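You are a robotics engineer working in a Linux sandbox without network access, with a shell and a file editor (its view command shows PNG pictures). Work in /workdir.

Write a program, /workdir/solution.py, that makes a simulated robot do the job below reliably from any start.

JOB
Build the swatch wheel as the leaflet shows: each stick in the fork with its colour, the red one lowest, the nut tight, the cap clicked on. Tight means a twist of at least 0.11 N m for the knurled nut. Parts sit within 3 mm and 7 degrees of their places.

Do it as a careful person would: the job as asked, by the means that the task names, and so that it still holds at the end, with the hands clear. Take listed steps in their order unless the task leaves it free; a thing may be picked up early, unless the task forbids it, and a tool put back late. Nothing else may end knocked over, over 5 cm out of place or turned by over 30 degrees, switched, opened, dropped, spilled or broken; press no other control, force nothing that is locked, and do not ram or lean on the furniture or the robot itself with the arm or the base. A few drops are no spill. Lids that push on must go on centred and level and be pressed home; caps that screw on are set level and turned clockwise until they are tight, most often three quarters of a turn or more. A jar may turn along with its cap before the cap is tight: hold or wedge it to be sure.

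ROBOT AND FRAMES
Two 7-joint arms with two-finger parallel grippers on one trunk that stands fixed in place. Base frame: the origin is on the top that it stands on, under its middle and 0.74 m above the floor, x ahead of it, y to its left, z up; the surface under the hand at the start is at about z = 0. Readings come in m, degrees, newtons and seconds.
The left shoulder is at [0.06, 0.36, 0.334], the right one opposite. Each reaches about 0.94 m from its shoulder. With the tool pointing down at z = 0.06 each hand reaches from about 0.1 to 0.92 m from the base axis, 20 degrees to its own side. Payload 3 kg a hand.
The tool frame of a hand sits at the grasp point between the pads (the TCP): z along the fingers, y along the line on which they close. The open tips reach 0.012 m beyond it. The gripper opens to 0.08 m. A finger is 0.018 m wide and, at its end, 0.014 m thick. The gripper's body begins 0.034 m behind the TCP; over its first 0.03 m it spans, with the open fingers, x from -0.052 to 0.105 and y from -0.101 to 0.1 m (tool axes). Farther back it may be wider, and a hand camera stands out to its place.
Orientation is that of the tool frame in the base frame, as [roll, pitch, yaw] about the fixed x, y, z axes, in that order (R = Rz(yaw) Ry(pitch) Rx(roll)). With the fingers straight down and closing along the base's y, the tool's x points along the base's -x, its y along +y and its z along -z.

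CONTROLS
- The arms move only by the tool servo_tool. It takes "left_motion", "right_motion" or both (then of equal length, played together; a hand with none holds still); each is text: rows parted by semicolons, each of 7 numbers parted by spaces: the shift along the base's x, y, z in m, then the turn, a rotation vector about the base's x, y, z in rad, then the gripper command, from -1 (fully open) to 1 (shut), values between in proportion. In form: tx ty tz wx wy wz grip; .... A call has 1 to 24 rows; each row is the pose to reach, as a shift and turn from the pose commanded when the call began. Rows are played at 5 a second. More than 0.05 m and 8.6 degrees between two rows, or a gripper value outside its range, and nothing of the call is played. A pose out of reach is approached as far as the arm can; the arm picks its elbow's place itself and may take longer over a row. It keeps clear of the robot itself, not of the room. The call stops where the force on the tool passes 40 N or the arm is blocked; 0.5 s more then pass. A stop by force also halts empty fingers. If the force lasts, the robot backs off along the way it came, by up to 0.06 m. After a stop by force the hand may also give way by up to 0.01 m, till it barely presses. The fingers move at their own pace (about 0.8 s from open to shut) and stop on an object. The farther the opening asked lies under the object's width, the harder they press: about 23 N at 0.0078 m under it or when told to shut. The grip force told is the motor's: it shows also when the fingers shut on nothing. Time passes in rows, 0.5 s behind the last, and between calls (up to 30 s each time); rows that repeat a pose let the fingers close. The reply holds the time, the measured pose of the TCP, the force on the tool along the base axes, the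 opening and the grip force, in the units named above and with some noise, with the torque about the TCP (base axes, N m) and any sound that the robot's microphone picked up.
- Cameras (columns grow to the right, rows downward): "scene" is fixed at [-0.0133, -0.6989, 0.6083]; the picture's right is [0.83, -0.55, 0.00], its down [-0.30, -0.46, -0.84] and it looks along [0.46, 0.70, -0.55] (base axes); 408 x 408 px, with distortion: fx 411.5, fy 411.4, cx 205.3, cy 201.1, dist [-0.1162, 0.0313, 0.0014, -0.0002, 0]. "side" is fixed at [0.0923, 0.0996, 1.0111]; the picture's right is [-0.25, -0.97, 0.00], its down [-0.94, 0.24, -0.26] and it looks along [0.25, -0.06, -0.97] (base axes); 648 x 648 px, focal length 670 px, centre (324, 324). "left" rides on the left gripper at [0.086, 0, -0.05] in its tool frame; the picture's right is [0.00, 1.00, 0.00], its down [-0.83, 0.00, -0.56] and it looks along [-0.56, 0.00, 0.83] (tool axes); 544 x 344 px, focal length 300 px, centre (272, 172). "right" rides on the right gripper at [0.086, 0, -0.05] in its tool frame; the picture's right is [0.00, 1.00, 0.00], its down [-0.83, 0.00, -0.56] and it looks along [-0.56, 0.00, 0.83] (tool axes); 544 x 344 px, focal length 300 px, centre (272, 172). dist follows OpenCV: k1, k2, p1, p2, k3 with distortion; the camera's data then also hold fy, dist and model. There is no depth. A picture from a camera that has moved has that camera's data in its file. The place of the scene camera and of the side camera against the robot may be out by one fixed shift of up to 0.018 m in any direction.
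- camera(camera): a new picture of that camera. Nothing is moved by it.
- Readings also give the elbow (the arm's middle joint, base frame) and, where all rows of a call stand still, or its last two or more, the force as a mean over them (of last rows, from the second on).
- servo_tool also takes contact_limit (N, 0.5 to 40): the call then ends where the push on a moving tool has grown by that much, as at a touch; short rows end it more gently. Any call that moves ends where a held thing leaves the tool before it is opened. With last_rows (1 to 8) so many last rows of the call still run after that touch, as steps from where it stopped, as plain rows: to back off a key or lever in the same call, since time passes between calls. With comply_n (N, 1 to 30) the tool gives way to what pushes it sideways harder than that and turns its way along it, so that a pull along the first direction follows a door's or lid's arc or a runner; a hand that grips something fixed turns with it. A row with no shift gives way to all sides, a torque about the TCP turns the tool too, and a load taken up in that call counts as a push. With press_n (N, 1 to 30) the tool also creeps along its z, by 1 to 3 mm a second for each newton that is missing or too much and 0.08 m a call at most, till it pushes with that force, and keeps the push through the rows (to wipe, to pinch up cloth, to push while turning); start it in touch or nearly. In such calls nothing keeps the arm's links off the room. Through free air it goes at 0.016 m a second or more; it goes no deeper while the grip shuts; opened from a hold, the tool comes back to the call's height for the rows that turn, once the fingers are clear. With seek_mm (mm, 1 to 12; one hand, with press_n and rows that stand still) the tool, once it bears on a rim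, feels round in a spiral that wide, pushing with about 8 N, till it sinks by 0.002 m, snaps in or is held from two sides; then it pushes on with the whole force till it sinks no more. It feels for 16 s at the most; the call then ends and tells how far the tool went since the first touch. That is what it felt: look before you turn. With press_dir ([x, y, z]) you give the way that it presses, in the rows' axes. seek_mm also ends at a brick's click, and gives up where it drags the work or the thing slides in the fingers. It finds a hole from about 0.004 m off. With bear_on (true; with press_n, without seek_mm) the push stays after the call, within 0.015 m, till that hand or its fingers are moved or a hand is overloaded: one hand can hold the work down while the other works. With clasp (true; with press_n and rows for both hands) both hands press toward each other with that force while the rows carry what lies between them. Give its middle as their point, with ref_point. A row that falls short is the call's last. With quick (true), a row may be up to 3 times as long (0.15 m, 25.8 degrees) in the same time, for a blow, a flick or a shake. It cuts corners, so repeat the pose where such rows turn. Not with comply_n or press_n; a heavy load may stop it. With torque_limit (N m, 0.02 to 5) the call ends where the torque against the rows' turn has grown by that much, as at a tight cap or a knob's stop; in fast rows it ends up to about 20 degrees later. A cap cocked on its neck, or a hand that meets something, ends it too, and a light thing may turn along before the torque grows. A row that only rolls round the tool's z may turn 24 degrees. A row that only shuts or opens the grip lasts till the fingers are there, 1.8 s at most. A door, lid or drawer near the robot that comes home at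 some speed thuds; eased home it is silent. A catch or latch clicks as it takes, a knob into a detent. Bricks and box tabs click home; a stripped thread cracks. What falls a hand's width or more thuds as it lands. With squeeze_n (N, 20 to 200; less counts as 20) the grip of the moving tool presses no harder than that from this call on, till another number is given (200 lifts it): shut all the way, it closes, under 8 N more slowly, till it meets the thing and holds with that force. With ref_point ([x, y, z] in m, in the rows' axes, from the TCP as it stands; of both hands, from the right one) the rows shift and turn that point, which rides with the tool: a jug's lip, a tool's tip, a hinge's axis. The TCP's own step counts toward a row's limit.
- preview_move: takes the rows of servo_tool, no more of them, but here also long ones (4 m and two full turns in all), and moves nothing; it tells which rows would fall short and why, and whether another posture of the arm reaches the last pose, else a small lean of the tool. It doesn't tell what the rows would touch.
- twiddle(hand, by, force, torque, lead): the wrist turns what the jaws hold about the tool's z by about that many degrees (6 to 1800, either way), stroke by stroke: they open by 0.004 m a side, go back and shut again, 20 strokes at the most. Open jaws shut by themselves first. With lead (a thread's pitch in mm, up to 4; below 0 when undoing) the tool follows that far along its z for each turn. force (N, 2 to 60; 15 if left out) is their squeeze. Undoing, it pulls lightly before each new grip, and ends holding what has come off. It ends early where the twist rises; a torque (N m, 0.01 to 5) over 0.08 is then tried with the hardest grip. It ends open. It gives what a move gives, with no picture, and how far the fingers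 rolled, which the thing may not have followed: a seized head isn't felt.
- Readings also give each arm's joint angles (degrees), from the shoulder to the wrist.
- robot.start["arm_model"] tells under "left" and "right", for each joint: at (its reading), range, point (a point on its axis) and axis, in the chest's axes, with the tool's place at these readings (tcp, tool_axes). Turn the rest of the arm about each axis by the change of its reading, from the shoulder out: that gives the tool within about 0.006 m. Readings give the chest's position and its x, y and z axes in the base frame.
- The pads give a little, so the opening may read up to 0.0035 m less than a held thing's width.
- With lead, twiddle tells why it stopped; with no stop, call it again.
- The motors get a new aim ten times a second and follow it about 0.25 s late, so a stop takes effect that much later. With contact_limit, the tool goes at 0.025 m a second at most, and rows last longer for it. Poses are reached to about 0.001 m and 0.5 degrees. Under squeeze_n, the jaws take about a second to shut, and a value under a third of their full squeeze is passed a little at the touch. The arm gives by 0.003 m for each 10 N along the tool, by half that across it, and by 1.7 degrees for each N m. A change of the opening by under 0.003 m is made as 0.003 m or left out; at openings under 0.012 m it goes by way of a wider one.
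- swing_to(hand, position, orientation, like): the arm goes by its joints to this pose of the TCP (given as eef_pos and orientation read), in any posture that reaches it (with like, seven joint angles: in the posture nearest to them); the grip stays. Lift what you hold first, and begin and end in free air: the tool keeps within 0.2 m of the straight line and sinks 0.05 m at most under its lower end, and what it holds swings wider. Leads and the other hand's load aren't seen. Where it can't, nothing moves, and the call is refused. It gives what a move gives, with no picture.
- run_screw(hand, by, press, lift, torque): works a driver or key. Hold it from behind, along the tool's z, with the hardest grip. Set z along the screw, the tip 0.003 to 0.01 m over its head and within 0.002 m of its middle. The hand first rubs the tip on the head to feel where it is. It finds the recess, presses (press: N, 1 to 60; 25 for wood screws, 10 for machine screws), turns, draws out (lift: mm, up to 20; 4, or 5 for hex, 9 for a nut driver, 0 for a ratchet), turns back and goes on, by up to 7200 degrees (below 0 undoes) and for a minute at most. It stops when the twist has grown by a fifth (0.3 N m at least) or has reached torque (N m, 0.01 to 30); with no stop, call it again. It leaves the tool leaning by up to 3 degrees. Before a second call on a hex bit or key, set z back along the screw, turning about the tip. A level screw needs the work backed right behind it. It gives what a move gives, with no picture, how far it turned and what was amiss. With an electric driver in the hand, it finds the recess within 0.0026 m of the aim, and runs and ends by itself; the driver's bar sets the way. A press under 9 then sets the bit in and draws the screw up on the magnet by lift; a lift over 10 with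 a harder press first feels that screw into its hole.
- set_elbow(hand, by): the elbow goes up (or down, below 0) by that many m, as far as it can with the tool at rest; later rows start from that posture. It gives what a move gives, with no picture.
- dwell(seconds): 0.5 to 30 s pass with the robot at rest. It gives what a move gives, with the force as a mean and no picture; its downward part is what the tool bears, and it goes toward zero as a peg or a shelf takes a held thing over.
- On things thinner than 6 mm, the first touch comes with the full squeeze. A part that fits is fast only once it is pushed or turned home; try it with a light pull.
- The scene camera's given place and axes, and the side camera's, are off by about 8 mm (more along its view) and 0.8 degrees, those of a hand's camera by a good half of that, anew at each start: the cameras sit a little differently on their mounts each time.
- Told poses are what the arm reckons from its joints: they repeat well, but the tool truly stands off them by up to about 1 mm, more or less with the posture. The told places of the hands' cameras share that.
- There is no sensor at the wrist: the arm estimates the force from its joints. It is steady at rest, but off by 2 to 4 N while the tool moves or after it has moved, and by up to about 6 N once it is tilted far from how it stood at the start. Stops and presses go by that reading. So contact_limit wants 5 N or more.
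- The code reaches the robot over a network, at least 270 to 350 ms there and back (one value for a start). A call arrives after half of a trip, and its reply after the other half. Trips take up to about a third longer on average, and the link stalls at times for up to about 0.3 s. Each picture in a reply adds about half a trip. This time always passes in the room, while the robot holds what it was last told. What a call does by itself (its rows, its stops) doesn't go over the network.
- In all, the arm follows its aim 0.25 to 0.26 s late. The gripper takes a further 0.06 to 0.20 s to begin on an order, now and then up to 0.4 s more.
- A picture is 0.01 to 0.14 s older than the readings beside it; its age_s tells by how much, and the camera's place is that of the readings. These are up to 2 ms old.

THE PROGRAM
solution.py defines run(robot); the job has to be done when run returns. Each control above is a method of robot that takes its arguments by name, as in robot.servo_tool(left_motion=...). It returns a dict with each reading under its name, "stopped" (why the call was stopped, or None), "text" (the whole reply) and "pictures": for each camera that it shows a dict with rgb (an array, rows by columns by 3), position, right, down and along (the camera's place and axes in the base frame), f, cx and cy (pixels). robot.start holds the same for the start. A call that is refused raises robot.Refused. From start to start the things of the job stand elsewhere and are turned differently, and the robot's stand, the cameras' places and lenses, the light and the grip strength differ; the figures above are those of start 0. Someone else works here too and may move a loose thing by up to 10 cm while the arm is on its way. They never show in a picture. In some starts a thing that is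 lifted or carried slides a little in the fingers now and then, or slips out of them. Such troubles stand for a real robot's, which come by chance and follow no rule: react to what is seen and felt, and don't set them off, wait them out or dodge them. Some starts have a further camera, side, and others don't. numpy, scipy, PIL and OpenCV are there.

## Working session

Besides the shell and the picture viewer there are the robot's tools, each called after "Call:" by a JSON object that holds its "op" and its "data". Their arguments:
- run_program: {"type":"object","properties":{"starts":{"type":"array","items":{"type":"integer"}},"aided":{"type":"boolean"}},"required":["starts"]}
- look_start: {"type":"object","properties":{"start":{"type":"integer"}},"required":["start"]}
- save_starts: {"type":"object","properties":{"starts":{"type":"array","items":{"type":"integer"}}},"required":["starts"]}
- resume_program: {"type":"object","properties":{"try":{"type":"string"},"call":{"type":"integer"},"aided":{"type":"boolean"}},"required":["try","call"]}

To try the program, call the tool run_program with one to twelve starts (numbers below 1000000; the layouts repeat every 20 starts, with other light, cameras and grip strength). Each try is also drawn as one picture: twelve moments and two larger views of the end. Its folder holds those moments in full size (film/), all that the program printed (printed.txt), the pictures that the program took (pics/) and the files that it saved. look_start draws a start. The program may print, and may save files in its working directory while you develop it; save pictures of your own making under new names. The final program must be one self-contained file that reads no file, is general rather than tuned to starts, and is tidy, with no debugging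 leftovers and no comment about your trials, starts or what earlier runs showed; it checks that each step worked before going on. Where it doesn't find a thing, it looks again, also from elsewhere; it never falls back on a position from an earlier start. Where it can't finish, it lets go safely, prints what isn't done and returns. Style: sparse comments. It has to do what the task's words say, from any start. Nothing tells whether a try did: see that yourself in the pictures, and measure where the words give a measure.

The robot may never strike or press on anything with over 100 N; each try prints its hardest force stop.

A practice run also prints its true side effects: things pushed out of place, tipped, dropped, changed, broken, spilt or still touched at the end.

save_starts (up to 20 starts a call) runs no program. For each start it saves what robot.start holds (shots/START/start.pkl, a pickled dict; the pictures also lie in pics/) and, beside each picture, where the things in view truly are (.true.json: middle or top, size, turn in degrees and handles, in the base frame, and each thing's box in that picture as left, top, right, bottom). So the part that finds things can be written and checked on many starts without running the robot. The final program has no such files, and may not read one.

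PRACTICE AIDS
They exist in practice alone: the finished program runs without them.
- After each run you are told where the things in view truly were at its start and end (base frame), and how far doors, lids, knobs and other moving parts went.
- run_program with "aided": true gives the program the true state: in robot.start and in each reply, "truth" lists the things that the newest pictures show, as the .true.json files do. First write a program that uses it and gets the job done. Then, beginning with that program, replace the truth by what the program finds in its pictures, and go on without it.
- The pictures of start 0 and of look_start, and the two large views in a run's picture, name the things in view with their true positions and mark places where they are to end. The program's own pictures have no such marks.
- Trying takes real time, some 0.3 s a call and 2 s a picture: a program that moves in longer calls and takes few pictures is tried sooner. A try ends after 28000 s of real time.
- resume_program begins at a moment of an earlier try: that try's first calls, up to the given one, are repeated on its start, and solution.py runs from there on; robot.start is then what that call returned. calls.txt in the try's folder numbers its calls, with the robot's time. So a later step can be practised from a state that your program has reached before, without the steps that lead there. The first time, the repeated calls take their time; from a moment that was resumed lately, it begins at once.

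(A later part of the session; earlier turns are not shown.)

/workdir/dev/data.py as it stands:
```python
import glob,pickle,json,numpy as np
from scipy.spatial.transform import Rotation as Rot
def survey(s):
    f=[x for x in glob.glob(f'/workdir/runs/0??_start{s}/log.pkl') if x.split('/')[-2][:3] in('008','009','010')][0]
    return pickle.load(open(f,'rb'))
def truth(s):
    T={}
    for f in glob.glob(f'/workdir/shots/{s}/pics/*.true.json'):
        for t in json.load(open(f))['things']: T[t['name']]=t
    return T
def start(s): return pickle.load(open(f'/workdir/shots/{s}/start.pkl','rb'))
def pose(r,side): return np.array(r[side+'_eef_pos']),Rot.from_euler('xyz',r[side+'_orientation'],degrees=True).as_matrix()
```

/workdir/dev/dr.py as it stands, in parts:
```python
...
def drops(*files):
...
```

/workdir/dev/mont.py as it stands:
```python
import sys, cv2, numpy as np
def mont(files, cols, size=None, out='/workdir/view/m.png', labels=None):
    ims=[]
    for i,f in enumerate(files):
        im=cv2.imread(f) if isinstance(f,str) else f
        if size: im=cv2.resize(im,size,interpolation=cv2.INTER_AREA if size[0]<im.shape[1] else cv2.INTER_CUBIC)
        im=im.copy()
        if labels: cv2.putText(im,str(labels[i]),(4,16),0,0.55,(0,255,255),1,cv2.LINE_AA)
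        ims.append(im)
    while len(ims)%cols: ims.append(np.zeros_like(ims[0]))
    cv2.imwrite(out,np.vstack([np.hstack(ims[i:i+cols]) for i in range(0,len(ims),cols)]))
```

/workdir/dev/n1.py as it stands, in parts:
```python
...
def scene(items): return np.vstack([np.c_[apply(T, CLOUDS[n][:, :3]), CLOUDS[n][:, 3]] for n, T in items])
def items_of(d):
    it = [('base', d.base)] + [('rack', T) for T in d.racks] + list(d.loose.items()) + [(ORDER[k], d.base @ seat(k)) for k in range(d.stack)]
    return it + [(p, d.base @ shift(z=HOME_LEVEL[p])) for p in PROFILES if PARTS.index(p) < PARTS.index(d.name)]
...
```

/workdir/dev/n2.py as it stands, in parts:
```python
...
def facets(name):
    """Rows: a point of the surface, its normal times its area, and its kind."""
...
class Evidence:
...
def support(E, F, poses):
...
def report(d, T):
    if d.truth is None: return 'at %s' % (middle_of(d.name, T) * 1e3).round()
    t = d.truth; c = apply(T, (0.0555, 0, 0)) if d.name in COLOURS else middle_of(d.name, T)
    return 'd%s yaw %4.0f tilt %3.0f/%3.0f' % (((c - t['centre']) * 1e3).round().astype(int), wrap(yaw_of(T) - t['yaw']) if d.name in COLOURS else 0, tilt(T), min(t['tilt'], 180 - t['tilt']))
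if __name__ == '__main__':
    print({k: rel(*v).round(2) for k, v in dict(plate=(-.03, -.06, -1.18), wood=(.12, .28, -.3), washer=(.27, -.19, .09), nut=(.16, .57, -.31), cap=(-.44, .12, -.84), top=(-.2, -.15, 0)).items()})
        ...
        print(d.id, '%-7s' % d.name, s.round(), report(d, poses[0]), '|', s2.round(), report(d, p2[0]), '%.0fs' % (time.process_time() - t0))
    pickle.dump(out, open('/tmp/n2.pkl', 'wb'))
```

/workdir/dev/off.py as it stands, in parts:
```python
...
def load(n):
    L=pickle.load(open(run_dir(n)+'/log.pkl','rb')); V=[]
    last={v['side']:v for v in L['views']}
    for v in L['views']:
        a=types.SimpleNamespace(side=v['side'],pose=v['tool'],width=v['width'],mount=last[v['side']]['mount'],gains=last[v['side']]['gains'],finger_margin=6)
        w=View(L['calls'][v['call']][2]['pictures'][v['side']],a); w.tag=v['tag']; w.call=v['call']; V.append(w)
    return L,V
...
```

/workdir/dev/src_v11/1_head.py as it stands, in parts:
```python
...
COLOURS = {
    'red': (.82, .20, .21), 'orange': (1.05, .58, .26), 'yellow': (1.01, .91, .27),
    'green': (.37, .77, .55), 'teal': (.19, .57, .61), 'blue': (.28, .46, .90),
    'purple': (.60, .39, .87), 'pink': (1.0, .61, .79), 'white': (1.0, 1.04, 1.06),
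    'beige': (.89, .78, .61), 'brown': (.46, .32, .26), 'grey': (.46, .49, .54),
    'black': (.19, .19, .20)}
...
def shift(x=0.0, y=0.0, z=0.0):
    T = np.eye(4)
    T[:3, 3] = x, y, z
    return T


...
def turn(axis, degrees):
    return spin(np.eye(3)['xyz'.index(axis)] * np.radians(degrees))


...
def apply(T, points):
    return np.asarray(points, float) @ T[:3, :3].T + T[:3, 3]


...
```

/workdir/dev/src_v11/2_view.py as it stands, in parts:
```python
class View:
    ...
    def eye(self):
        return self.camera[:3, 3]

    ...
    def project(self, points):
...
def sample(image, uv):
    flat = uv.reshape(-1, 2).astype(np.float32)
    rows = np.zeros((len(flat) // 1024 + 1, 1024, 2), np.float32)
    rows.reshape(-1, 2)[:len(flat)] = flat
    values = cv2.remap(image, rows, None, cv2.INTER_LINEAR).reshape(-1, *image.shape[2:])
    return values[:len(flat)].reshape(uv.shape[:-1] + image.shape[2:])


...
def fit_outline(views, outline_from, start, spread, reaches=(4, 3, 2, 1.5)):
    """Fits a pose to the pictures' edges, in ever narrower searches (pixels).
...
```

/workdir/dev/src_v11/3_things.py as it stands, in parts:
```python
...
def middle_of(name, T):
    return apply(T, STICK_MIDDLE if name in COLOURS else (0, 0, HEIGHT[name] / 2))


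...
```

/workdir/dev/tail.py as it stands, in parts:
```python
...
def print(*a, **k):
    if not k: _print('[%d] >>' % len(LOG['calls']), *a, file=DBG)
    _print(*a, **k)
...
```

```bash
cd /workdir/dev; cat > n3.py <<'E'
from n2 import *
import off
def find_edges2(view, T, outline, reach, _f=find_edges):
    if getattr(view, 'cover', None) is not None:
        P = apply(T, outline[:, :3]); outline = outline[P[:, 2] > sample(view.cover, view.project(P)) - 0.003]
    return _f(view, T, outline, reach)
off.find_edges = find_edges2
def polish(E, name, T):
    for e in E: e.view.cover = cv2.dilate(e.cover, np.ones((3, 3)))
    V = [e.view for e in E]
    if name in COLOURS: return fit_outline(V, stick_outline, T, (0.002, 0.001, 0.0015, 15, 1.5, 1), (3, 3, 2, 1.5))
    return fit_outline(V, partial(part_outline, name), T, (0.001, 0.001, 0.0015, 10, 10, 0.1), (3, 3, 2, 1.5))
if __name__ == '__main__':
    R = pickle.load(open('/tmp/n2.pkl', 'rb')); out = {}
    for d in drops():
        c = scene(items_of(d)); E = [Evidence(v, c, d.name, d.leaflet) for v in d.V]; line = ''
        for T in (R[d.id], R[d.id] @ shift(*middle_of(d.name, np.eye(4))) @ turn('x', 180) @ shift(*-middle_of(d.name, np.eye(4)))):
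            T, share = polish(E, d.name, T); line += ' | %s %s %.2f s%4.0f' % (report(d, T), 'up' if T[2, 2] > 0 else 'dn', share, support(E, facets(d.name), T[None])[0])
            if share > out.get(d.id, (0, 0))[1]: out[d.id] = T, share
        print(d.id, '%-7s' % d.name, line, d.truth and d.truth['tilt'] > 90)
    pickle.dump(out, open('/tmp/n3.pkl', 'wb'))
E
export OMP_NUM_THREADS=1 OPENBLAS_NUM_THREADS=1; time python3 n3.py
```

```text
300/1 collar   | d[-1  0  0] yaw    0 tilt   8/  0 dn 0.66 s 116 | d[-1  0 -1] yaw    0 tilt   5/  0 up 0.75 s 113 True
301/1 red      | d[ 0  1 -2] yaw   -0 tilt  25/ 26 dn 0.86 s 826 | d[ 0  1 -2] yaw   -0 tilt  25/ 26 up 0.85 s 826 False
301/2 orange   | d[-1  0  2] yaw   -0 tilt   9/ 10 up 0.85 s 995 | d[-1  0  2] yaw   -0 tilt   9/ 10 dn 0.84 s 995 True
301/3 yellow   | d[0 0 1] yaw   -0 tilt  12/ 12 up 0.83 s1043 | d[0 0 1] yaw   -0 tilt  12/ 12 dn 0.83 s1043 True
301/4 green    | d[-1 -1 -2] yaw   -0 tilt  13/ 12 up 0.87 s1000 | d[-1 -1 -2] yaw   -0 tilt  13/ 12 dn 0.87 s1000 False
301/5 teal     | d[-1 -1 -2] yaw    0 tilt   5/  5 up 0.88 s1114 | d[-1 -1 -2] yaw    0 tilt   5/  5 dn 0.88 s1114 False
301/6 blue     | d[1 0 1] yaw    0 tilt  36/ 38 up 0.74 s 755 | d[1 0 1] yaw    0 tilt  36/ 38 dn 0.74 s 755 True
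302/1 yellow   | d[ 0  0 -1] yaw    0 tilt   2/  0 up 0.91 s1069 | d[ 0  0 -1] yaw    0 tilt   2/  0 dn 0.91 s1069 False
302/2 yellow   | d[ 0 -1 -1] yaw    1 tilt  30/ 30 dn 0.85 s 808 | d[ 0 -1 -1] yaw    1 tilt  30/ 30 up 0.85 s 808 False
302/3 yellow   | d[1 0 2] yaw    0 tilt  23/ 25 up 0.78 s 698 | d[1 0 2] yaw    0 tilt  23/ 25 dn 0.78 s 698 True
302/4 green    | d[ 0  0 -1] yaw   -0 tilt  30/ 30 up 0.81 s 864 | d[ 0  0 -1] yaw   -0 tilt  30/ 30 dn 0.81 s 864 False
302/5 teal     | d[-44  42   6] yaw   16 tilt  30/ 90 up 0.81 s 330 | d[-44  42   6] yaw   16 tilt  30/ 90 dn 0.81 s 331 False
302/6 blue     | d[ 0 -1 -1] yaw    0 tilt   9/  7 up 0.93 s 823 | d[ 0 -1 -1] yaw    0 tilt   9/  7 dn 0.93 s 823 False
303/1 teal     | d[1 0 0] yaw   -0 tilt  85/ 85 up 0.70 s 205 | d[1 0 0] yaw   -0 tilt  85/ 85 dn 0.70 s 205 True
304/1 purple   | d[-1  0  2] yaw   -0 tilt   1/  0 up 0.88 s1092 | d[-1  0  2] yaw   -0 tilt   1/  0 dn 0.88 s1092 True
304/2 purple   | d[ 0  0 -1] yaw   -0 tilt  19/ 17 up 0.85 s 829 | d[ 0  0 -1] yaw   -0 tilt  19/ 17 dn 0.85 s 829 False
304/3 purple   | d[-1  0 -1] yaw   -0 tilt   1/  0 up 0.93 s1075 | d[-1  0 -1] yaw   -0 tilt   1/  0 dn 0.93 s1075 False
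304/4 pink     | d[-1  0  0] yaw    0 tilt   3/  0 up 0.90 s 989 | d[-1  0  0] yaw    0 tilt   3/  0 dn 0.90 s 989 False
304/5 white    | d[-1  0  2] yaw    0 tilt  13/ 14 up 0.78 s 619 | d[-1  0  2] yaw    0 tilt  13/ 14 dn 0.77 s 619 True
304/6 beige    | d[0 0 0] yaw    0 tilt   4/  0 dn 0.86 s 984 | d[0 0 0] yaw    0 tilt   4/  0 up 0.86 s 985 False
305/1 white    | d[ 0  1 -2] yaw    0 tilt  25/ 22 up 0.79 s 422 | d[ 0  1 -2] yaw    0 tilt  25/ 22 dn 0.79 s 422 False
305/2 white    | d[ 0  0 -1] yaw   -0 tilt   2/  0 up 0.88 s 979 | d[ 0  0 -1] yaw   -0 tilt   2/  0 dn 0.88 s 979 False
305/3 beige    | d[0 0 0] yaw    0 tilt   4/  0 up 0.88 s 983 | d[0 0 0] yaw    0 tilt   4/  0 dn 0.88 s 983 False
305/4 brown    | d[-18 212 -37] yaw -119 tilt   6/ 85 up 0.50 s 328 | d[-18 212 -37] yaw -119 tilt   6/ 85 dn 0.48 s 333 True
306/1 brown    | d[ 0  0 -1] yaw   -0 tilt  14/ 13 up 0.66 s 433 | d[ 0  0 -1] yaw   -0 tilt  14/ 13 dn 0.67 s 433 False
306/2 brown    | d[-1  0  1] yaw   -0 tilt  30/ 32 up 0.63 s 630 | d[-1  0  1] yaw   -0 tilt  30/ 32 dn 0.63 s 630 True
306/3 brown    | d[-2 -1  1] yaw    0 tilt  42/ 44 dn 0.69 s 562 | d[-2 -1  1] yaw    0 tilt  42/ 44 up 0.69 s 562 True
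307/1 black    | d[-1  1  1] yaw    0 tilt  28/ 28 up 0.82 s 647 | d[-1  1  1] yaw    0 tilt  28/ 28 dn 0.82 s 647 True
307/2 black    | d[0 1 2] yaw   -0 tilt  15/ 13 up 0.86 s 262 | d[0 1 2] yaw   -0 tilt  15/ 13 dn 0.86 s 262 True
307/3 black    | d[ 0  0 -1] yaw    0 tilt  24/ 25 up 0.77 s 307 | d[ 0  0 -1] yaw    0 tilt  24/ 25 dn 0.77 s 307 False
307/4 washer   | d[0 0 0] yaw    0 tilt   7/  8 up 0.90 s 514 | d[0 0 0] yaw    0 tilt   7/  8 dn 0.91 s 515 False
307/5 washer   | d[0 0 0] yaw    0 tilt   6/  7 up 0.86 s 501 | d[0 0 1] yaw    0 tilt   7/  7 dn 0.84 s 501 False
307/6 washer   | d[ 0  0 -1] yaw    0 tilt   1/  0 up 0.82 s 374 | d[0 0 0] yaw    0 tilt   2/  0 dn 0.80 s 373 False
308/1 grey     | d[-1  0  2] yaw   -0 tilt   9/ 10 up 0.87 s 717 | d[-1  0  2] yaw   -0 tilt   9/ 10 dn 0.87 s 717 True
308/2 grey     | d[-2  1 -1] yaw   -0 tilt  42/ 40 up 0.62 s 580 | d[-2  1 -1] yaw   -0 tilt  42/ 40 dn 0.62 s 580 False
309/1 washer   | d[ 0 -1  0] yaw    0 tilt   1/  0 up 0.85 s 521 | d[ 0 -1  1] yaw    0 tilt   0/  0 dn 0.87 s 521 False
309/2 washer   | d[0 0 0] yaw    0 tilt   1/  0 up 0.90 s 519 | d[0 0 0] yaw    0 tilt   1/  0 dn 0.91 s 520 True
309/3 washer   | d[0 0 0] yaw    0 tilt  13/ 13 up 0.93 s 504 | d[0 0 0] yaw    0 tilt  13/ 13 dn 0.91 s 504 True
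310/1 nut      | d[-1  0 -1] yaw    0 tilt  10/ 11 up 0.90 s 446 | d[0 0 3] yaw    0 tilt  11/ 11 dn 0.90 s 447 False
311/1 cap      | at [ 527. -163.    7.] dn 0.95 s 177 | at [ 524. -160.    8.] up 0.92 s 134 None
311/2 cap      | at [267.  19.   9.] dn 0.72 s 136 | at [268.  18.   7.] up 0.44 s 110 None
311/3 cap      | at [327.  64.   7.] dn 0.51 s 239 | at [326.  64.   7.] up 0.42 s 191 None
real	1m16.523s
user	1m15.297s
sys	0m0.628s
```

```bash
cd /workdir; ls; ls dev src; wc -l src/*
```

```text
__pycache__
dev
pics
runs
shots
solution.py
src
start0
view
dev:
ba1.pkl
ba1.py
build.sh
collect.py
data.py
dr.py
drops062.pkl
ed.py
endcheck.py
final_v11.py
final_v8.py
final_v9.py
geo.py
held.pkl
lib0.py
lib1.py
lint.py
mk.sh
mont.py
n1.py
n2.py
n3.py
nuts.pkl
off.py
pm.py
replay.py
showlog.py
sk.sh
soak.py
src_v1
src_v10
src_v11
src_v2
src_v3
src_v4
src_v5
src_v6
src_v7
src_v8
src_v9
summ.py
t1.py
t10.py
t11.py
t12.py
t13.py
t14.py
t15.py
t16.py
t17.py
t18.py
t19.py
t2.py
t20.py
t21.py
t22.py
t23.py
t3.py
t30.py
t31.py
t32.py
t33.py
t34.py
t35.py
t36.py
t37.py
t38.py
t39.py
t4.py
t40.py
t41.py
t42.py
t43.py
t44.py
t45.py
t46.py
t47.py
t48.py
t49.py
t5.py
t50.py
t51.py
t52.py
t53.py
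t54.py
t55.py
t56.py
t57.py
t58.py
t59.py
t6.py
t60.py
t61.py
t62.py
t7.py
t70.py
t71.py
t72.py
t73.py
t74.py
t75.py
t8.py
t9.py
tail.py
thr.py
votes.pkl
world.pkl
x1.py
x10.py
x11.py
x12.py
x13.py
x14.py
x2.py
x3.py
x4.py
x5.py
x6.py
x7.py
x8.py
x9.py

src:
1_head.py
2_view.py
3_things.py
4_arm.py
5_look.py
6_plan.py
7_job.py
  109 src/1_head.py
  176 src/2_view.py
  399 src/3_things.py
  362 src/4_arm.py
  350 src/5_look.py
  228 src/6_plan.py
  381 src/7_job.py
 2005 total
```

```bash
cd /workdir; cp dev/final_v11.py solution.py; cat src/1_head.py src/2_view.py
```

```text
"""Builds the swatch wheel: collar, thirteen sticks, washer, nut and cap."""
import itertools
from collections import Counter, namedtuple
from functools import partial

import cv2
import numpy as np
from scipy.optimize import least_squares, linear_sum_assignment
from scipy.spatial.transform import Rotation

# Lengths are in m and angles in degrees. Poses are 4 x 4 matrices in the robot's base frame.
COLOURS = {
    'red': (.82, .20, .21), 'orange': (1.05, .58, .26), 'yellow': (1.01, .91, .27),
    'green': (.37, .77, .55), 'teal': (.19, .57, .61), 'blue': (.28, .46, .90),
    'purple': (.60, .39, .87), 'pink': (1.0, .61, .79), 'white': (1.0, 1.04, 1.06),
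    'beige': (.89, .78, .61), 'brown': (.46, .32, .26), 'grey': (.46, .49, .54),
    'black': (.19, .19, .20)}
ORDER = list(COLOURS)
PARTS = ['collar'] + ORDER + ['washer', 'nut', 'cap']
TABLE_TINT = np.array([0.84, 1.02, 1.17])

PLATE_TOP, PLATE_R, DOT_CIRCLE, DOT_R = 0.0122, 0.0901, 0.078, 0.0088
PIN_TOP, FORK_R, FORK_STEP = 0.0793, 0.065, 360 / 13
STICK_T, STICK_W, RING_R, HOLE_R, TIP_END = 0.002, 0.0111, 0.007, 0.00315, 0.119
STICK_MIDDLE = (0.055, 0, 0)
TABLE_LEVEL, RACK_LEVEL, FIRST_LEVEL, RAILS = 0.001, 0.017, 0.025, (0.014, 0.075)
PROFILES = {  # (radius, z) from the bottom up
    'collar': [(0.009, 0.0005), (0.009, 0.012)], 'washer': [(0.013, 0.0004), (0.013, 0.008)],
    'nut': [(0.0125, 0.0038), (0.0125, 0.012)], 'cap': [(0.0077, 0.0002), (0.0077, 0.0147), (0.004, 0.02)]}
RADIUS = {kind: profile[0][0] for kind, profile in PROFILES.items()}
HEIGHT = {kind: profile[-1][1] for kind, profile in PROFILES.items()}
HOME_LEVEL = {'collar': 0.012, 'washer': 0.0495, 'nut': 0.059, 'cap': 0.0723}
LET_GO_LEVEL = {'collar': 0.034, 'washer': 0.0505, 'nut': 0.0629, 'cap': 0.0723}
DOWN_LEVEL = {'collar': 0.015, 'washer': 0.056, 'nut': 0.0655, 'cap': 0.0757}  # any higher, it is stuck on the pin
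BLOB_LEVEL = 0.009  # about the height at which a loose part shows
PITCH, STROKE = 0.0008, 140
TIGHT = 0.17  # N m: what the job asks, and a margin for the arm's own error
LEAFLET_W, LEAFLET_DEPTH, LEAFLET_H = 0.43, 0.14, 0.28
FINGER_TIP, EMPTY = 0.012, 0.0004


def shift(x=0.0, y=0.0, z=0.0):
    T = np.eye(4)
    T[:3, 3] = x, y, z
    return T


def spin(vector):
    T = np.eye(4)
    T[:3, :3] = cv2.Rodrigues(np.asarray(vector, float))[0]
    return T


def turn(axis, degrees):
    return spin(np.eye(3)['xyz'.index(axis)] * np.radians(degrees))


def placed(point, yaw=0.0):
    return shift(*point) @ turn('z', yaw)


def pointing_down(lean=0.0):
    """Tool axes with the camera toward -x; a positive lean tips the hand toward +x."""
    return turn('y', 180 + lean)


def nudged(T, step):
    return T @ shift(*step[:3]) @ spin(step[3:6])


def rotvec(T):
    return Rotation.from_matrix(T[:3, :3]).as_rotvec()


def yaw_of(T):
    return np.degrees(np.arctan2(T[1, 0], T[0, 0]))


def apply(T, points):
    return np.asarray(points, float) @ T[:3, :3].T + T[:3, 3]


def length(v):
    return np.linalg.norm(v, axis=-1)


def apart(A, B):
    return float(length(A[:2, 3] - B[:2, 3]))


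def wrap(degrees):
    return (degrees + 180) % 360 - 180


def grid(*axes):
    return np.array(list(itertools.product(*axes)), float)


def title(name):
    return name + ' stick' if name in COLOURS else name


inv = np.linalg.inv


class Trouble(Exception):
    """A step did not work out; it may be tried again."""


class View:
    """A picture of a hand camera, with the tool's pose at that moment."""

    def __init__(self, picture, arm):
        self.arm, self.tool, self.width = arm, arm.pose.copy(), arm.width
        self.rgb = np.asarray(picture['rgb'], np.float32)
        self.focal = np.array([picture['f'], picture.get('fy') or picture['f']], float)
        self.centre = np.array([picture['cx'], picture['cy']], float) - 0.5
        self.dist = np.array(picture['dist'] if picture.get('dist') is not None else np.zeros(5), float)

    @property
    def camera(self):
        return self.tool @ self.arm.mount

    @property
    def eye(self):
        return self.camera[:3, 3]

    def eye_in(self, T):
        return apply(inv(T), self.eye)

    def at_level(self, point, z):
        """The point of that level which shows in the same pixel."""
        return self.eye + (point - self.eye) * (self.eye[2] - z) / (self.eye[2] - point[2])

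    def project(self, points):
        P = apply(inv(self.camera), points)
        xy = np.clip(P[..., :2] / np.maximum(P[..., 2:], 1e-3), -20, 20)
        if self.dist.any():
            k1, k2, p1, p2, k3 = self.dist
            r2 = np.minimum((xy ** 2).sum(-1, keepdims=True), 1.5)
            xy = xy * (1 + r2 * (k1 + r2 * (k2 + r2 * k3)) + 2 * (xy @ [[p2], [p1]])) + r2 * [p2, p1]
        return xy * self.focal + self.centre

    def image(self, blur=0.0):
        """The picture with the camera's colour cast taken out."""
        rgb = self.rgb * self.arm.gains
        return cv2.GaussianBlur(rgb, (0, 0), blur) if blur > 0.3 else rgb

    def open_area(self):
        """1 where the fingers are not in the way."""
        mask = np.ones(self.rgb.shape[:2], np.float32)
        w = self.width / 2
        for side in (-1, 1):
            corners = np.vstack([grid((-0.0105, 0.0105), (w - 0.0005, w + 0.016), [0.013]),
                                 grid((-0.012, 0.012), (w - 0.0005, w + 0.034), [-0.035])])
            uv = self.project(apply(self.tool, corners * [1, side, 1]))
            hull = cv2.convexHull(uv.round().astype(np.int32))
            cv2.fillConvexPoly(mask, hull, 0)
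            cv2.polylines(mask, [hull], True, 0, self.arm.finger_margin)
        mask[:3] = mask[-3:] = mask[:, :3] = mask[:, -3:] = 0
        return mask

    def colours(self, points, blur=0.0):
        """The colours at these points, and whether they are in sight."""
        uv = self.project(points)
        return sample(self.image(blur), uv), sample(self.open_area(), uv) > 0.5

    def plan(self, z, cell):
        """The picture laid out on the level z: its points, their colours and which are in sight."""
        axis = self.camera[:3, 2]
        height = self.eye[2] - z
        middle = self.eye[:2] + axis[:2] * height / max(-axis[2], 0.5)
        low = np.maximum(middle - 1.4 * height, (-0.15, -0.72))
        high = np.minimum(middle + 1.4 * height, (0.85, 0.82))
        x, y = np.meshgrid(np.arange(low[0], high[0], cell), np.arange(low[1], high[1], cell), indexing='ij')
        points = np.stack([x, y, np.full_like(x, z)], -1)
        return (points,) + self.colours(points, 0.4 * cell * self.focal[0] / height)


def sample(image, uv):
    flat = uv.reshape(-1, 2).astype(np.float32)
    rows = np.zeros((len(flat) // 1024 + 1, 1024, 2), np.float32)
    rows.reshape(-1, 2)[:len(flat)] = flat
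    values = cv2.remap(image, rows, None, cv2.INTER_LINEAR).reshape(-1, *image.shape[2:])
    return values[:len(flat)].reshape(uv.shape[:-1] + image.shape[2:])


# An outline is an array of rows: a point, the edge's direction (anticlockwise as seen), and a
# sign that is 1 where the inside is lighter, -1 where it is darker and 0 where either may be.
def circle(radius, z, sign=0, count=40, centre=(0, 0)):
    a = (np.arange(count) + 0.5) * 2 * np.pi / count
    c, s, zero = np.cos(a), np.sin(a), np.zeros(count)
    return np.c_[centre[0] + radius * c, centre[1] + radius * s, zero + z, -s, c, zero, zero + sign]


def rim(radius, low, high, eye, sign=0, count=40, bore=False):
    """The edge of a flat disc, or of a bore in it, as it shows against what lies behind."""
    rows = circle(radius, high, sign, count)
    facing = ((eye - rows[:, :3])[:, :2] * rows[:, :2]).sum(1) > 0
    rows[facing != bore, 2] = low
    return rows


def silhouette(profile, eye, count=80):
    """The outline of a convex turned body, given by (radius, z) pairs."""
    P = np.vstack([circle(r, z, count=48)[:, :3] for r, z in profile])
    back = eye / length(eye)
    u = np.cross((0.3, 0.5, 0.01), back)
    flat = (P - eye) @ np.c_[u, np.cross(back, u)] / ((eye - P) @ back)[:, None]
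    hull = cv2.convexHull((flat * 1e3).astype(np.float32), returnPoints=False)[:, 0]
    steps, spans = (np.roll(a[hull], -1, 0) - a[hull] for a in (P, flat))
    run = np.r_[0, np.cumsum(length(spans))]
    at = (np.arange(count) + 0.5) * run[-1] / count
    i = np.searchsorted(run, at) - 1
    part = ((at - run[i]) / (run[i + 1] - run[i]))[:, None]
    return np.c_[P[hull][i] + part * steps[i], steps[i] / length(steps[i])[:, None], np.zeros(count)]


def image_edges(view, T, outline):
    """Pixels and outward unit normals of an outline in the picture."""
    uv = view.project(apply(T, outline[:, :3]))
    along = view.project(apply(T, outline[:, :3] + 1e-4 * outline[:, 3:6])) - uv
    return uv, along[:, ::-1] * [-1, 1] / np.maximum(length(along), 1e-9)[:, None]


def contrast(step, sign):
    """A step of colour as one number. Without a sign, hue counts for more than shade."""
    light = step.mean(-1)
    return np.where(sign == 0, np.hypot(0.6 * light, 1.4 * length(step - light[..., None])), sign * light)


def outline_scores(view, outline, poses, blur=0.8):
    """How well the picture shows the outline at each of these poses, from 0 to 1."""
    image, clear = view.image(blur), view.open_area()
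    normal = image_edges(view, poses[len(poses) // 2], outline)[1] * (0.6 + blur)
    poses = np.asarray(poses)
    uv = view.project(np.einsum('nij,mj->nmi', poses[:, :3, :3], outline[:, :3]) + poses[:, None, :3, 3])
    step = np.log((sample(image, uv - normal) + 25) / (sample(image, uv + normal) + 25))
    return (np.tanh(contrast(step, outline[:, 6]) / 0.2) * sample(clear, uv)).mean(1)


def find_edges(view, T, outline, reach):
    """The rows of an outline that are in sight, their normals, the edge's place along these, and how clear it is."""
    uv, normal = image_edges(view, T, outline)
    seen = sample(view.open_area(), uv) > 0.5
    outline, uv, normal, image = outline[seen], uv[seen], normal[seen], view.image(0.6)
    steps = np.arange(-reach - 1, reach + 1.1, 0.5)
    spots = uv[:, None] + steps[:, None] * normal[:, None]
    beside = normal[:, None, ::-1] * [0.8, -0.8]
    profile = sum(sample(image, spots + k * beside) for k in (-1, 0, 1)) / 3
    slope = contrast(profile[:, :-2] - profile[:, 2:], outline[:, 6:])
    left, mid, right = slope[:, :-2], slope[:, 1:-1], slope[:, 2:]
    peaks = np.where((mid >= left) & (mid > right), mid, 0)
    best = (peaks * np.exp(-(steps[2:-2] / reach) ** 2)).argmax(1)
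    left, mid, right, peak = (a[np.arange(len(best)), best] for a in (left, mid, right, peaks))
    offset = steps[2:-2][best] + 0.25 * np.clip((right - left) / np.maximum(2 * mid - left - right, 1e-6), -1, 1)
    dimness = np.clip(120 / (profile.mean((1, 2)) + 20), 1, 1.6)
    return outline, normal, (uv * normal).sum(1) + offset, np.clip((peak * dimness - 1.5) / 6, 0, 1)


def fit_outline(views, outline_from, start, spread, reaches=(4, 3, 2, 1.5)):
    """Fits a pose to the pictures' edges, in ever narrower searches (pixels).

    outline_from takes the eye in the thing's frame. Gives the pose and the share of the outline in sight that was met.
    """
    def misses(x):
        T, glow = nudged(start, x * scale), x[6] * scale[6]
        return np.concatenate([(view.project(apply(T, outline[:, :3])) * normal).sum(1) + outline[:, 6] * glow - target
                               for view, (outline, normal, target, _) in zip(views, edges)])

    scale, x = np.r_[spread[:3], np.radians(spread[3:]), 0.3], np.zeros(7)
    for reach in reaches:
        pose = nudged(start, x * scale)
        edges = [find_edges(view, pose, outline_from(view.eye_in(pose)), reach) for view in views]
        trust, tolerance = np.concatenate([e[3] for e in edges]), max(0.35, 0.2 * reach)
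        if len(trust) < 8:
            return pose, 0.0
        for _ in range(4):
            miss = misses(x)
            J = np.array([misses(x + 1e-3 * e) - miss for e in np.eye(7)]).T / 1e-3
            weight = trust / (1 + (miss / tolerance) ** 2) / (2 * tolerance) ** 2
            x = x - np.linalg.solve(J.T @ (J * weight[:, None]) + np.eye(7), J.T @ (weight * miss) + x)
    return nudged(start, x * scale), float((trust * (abs(misses(x)) < 0.9)).mean())
```

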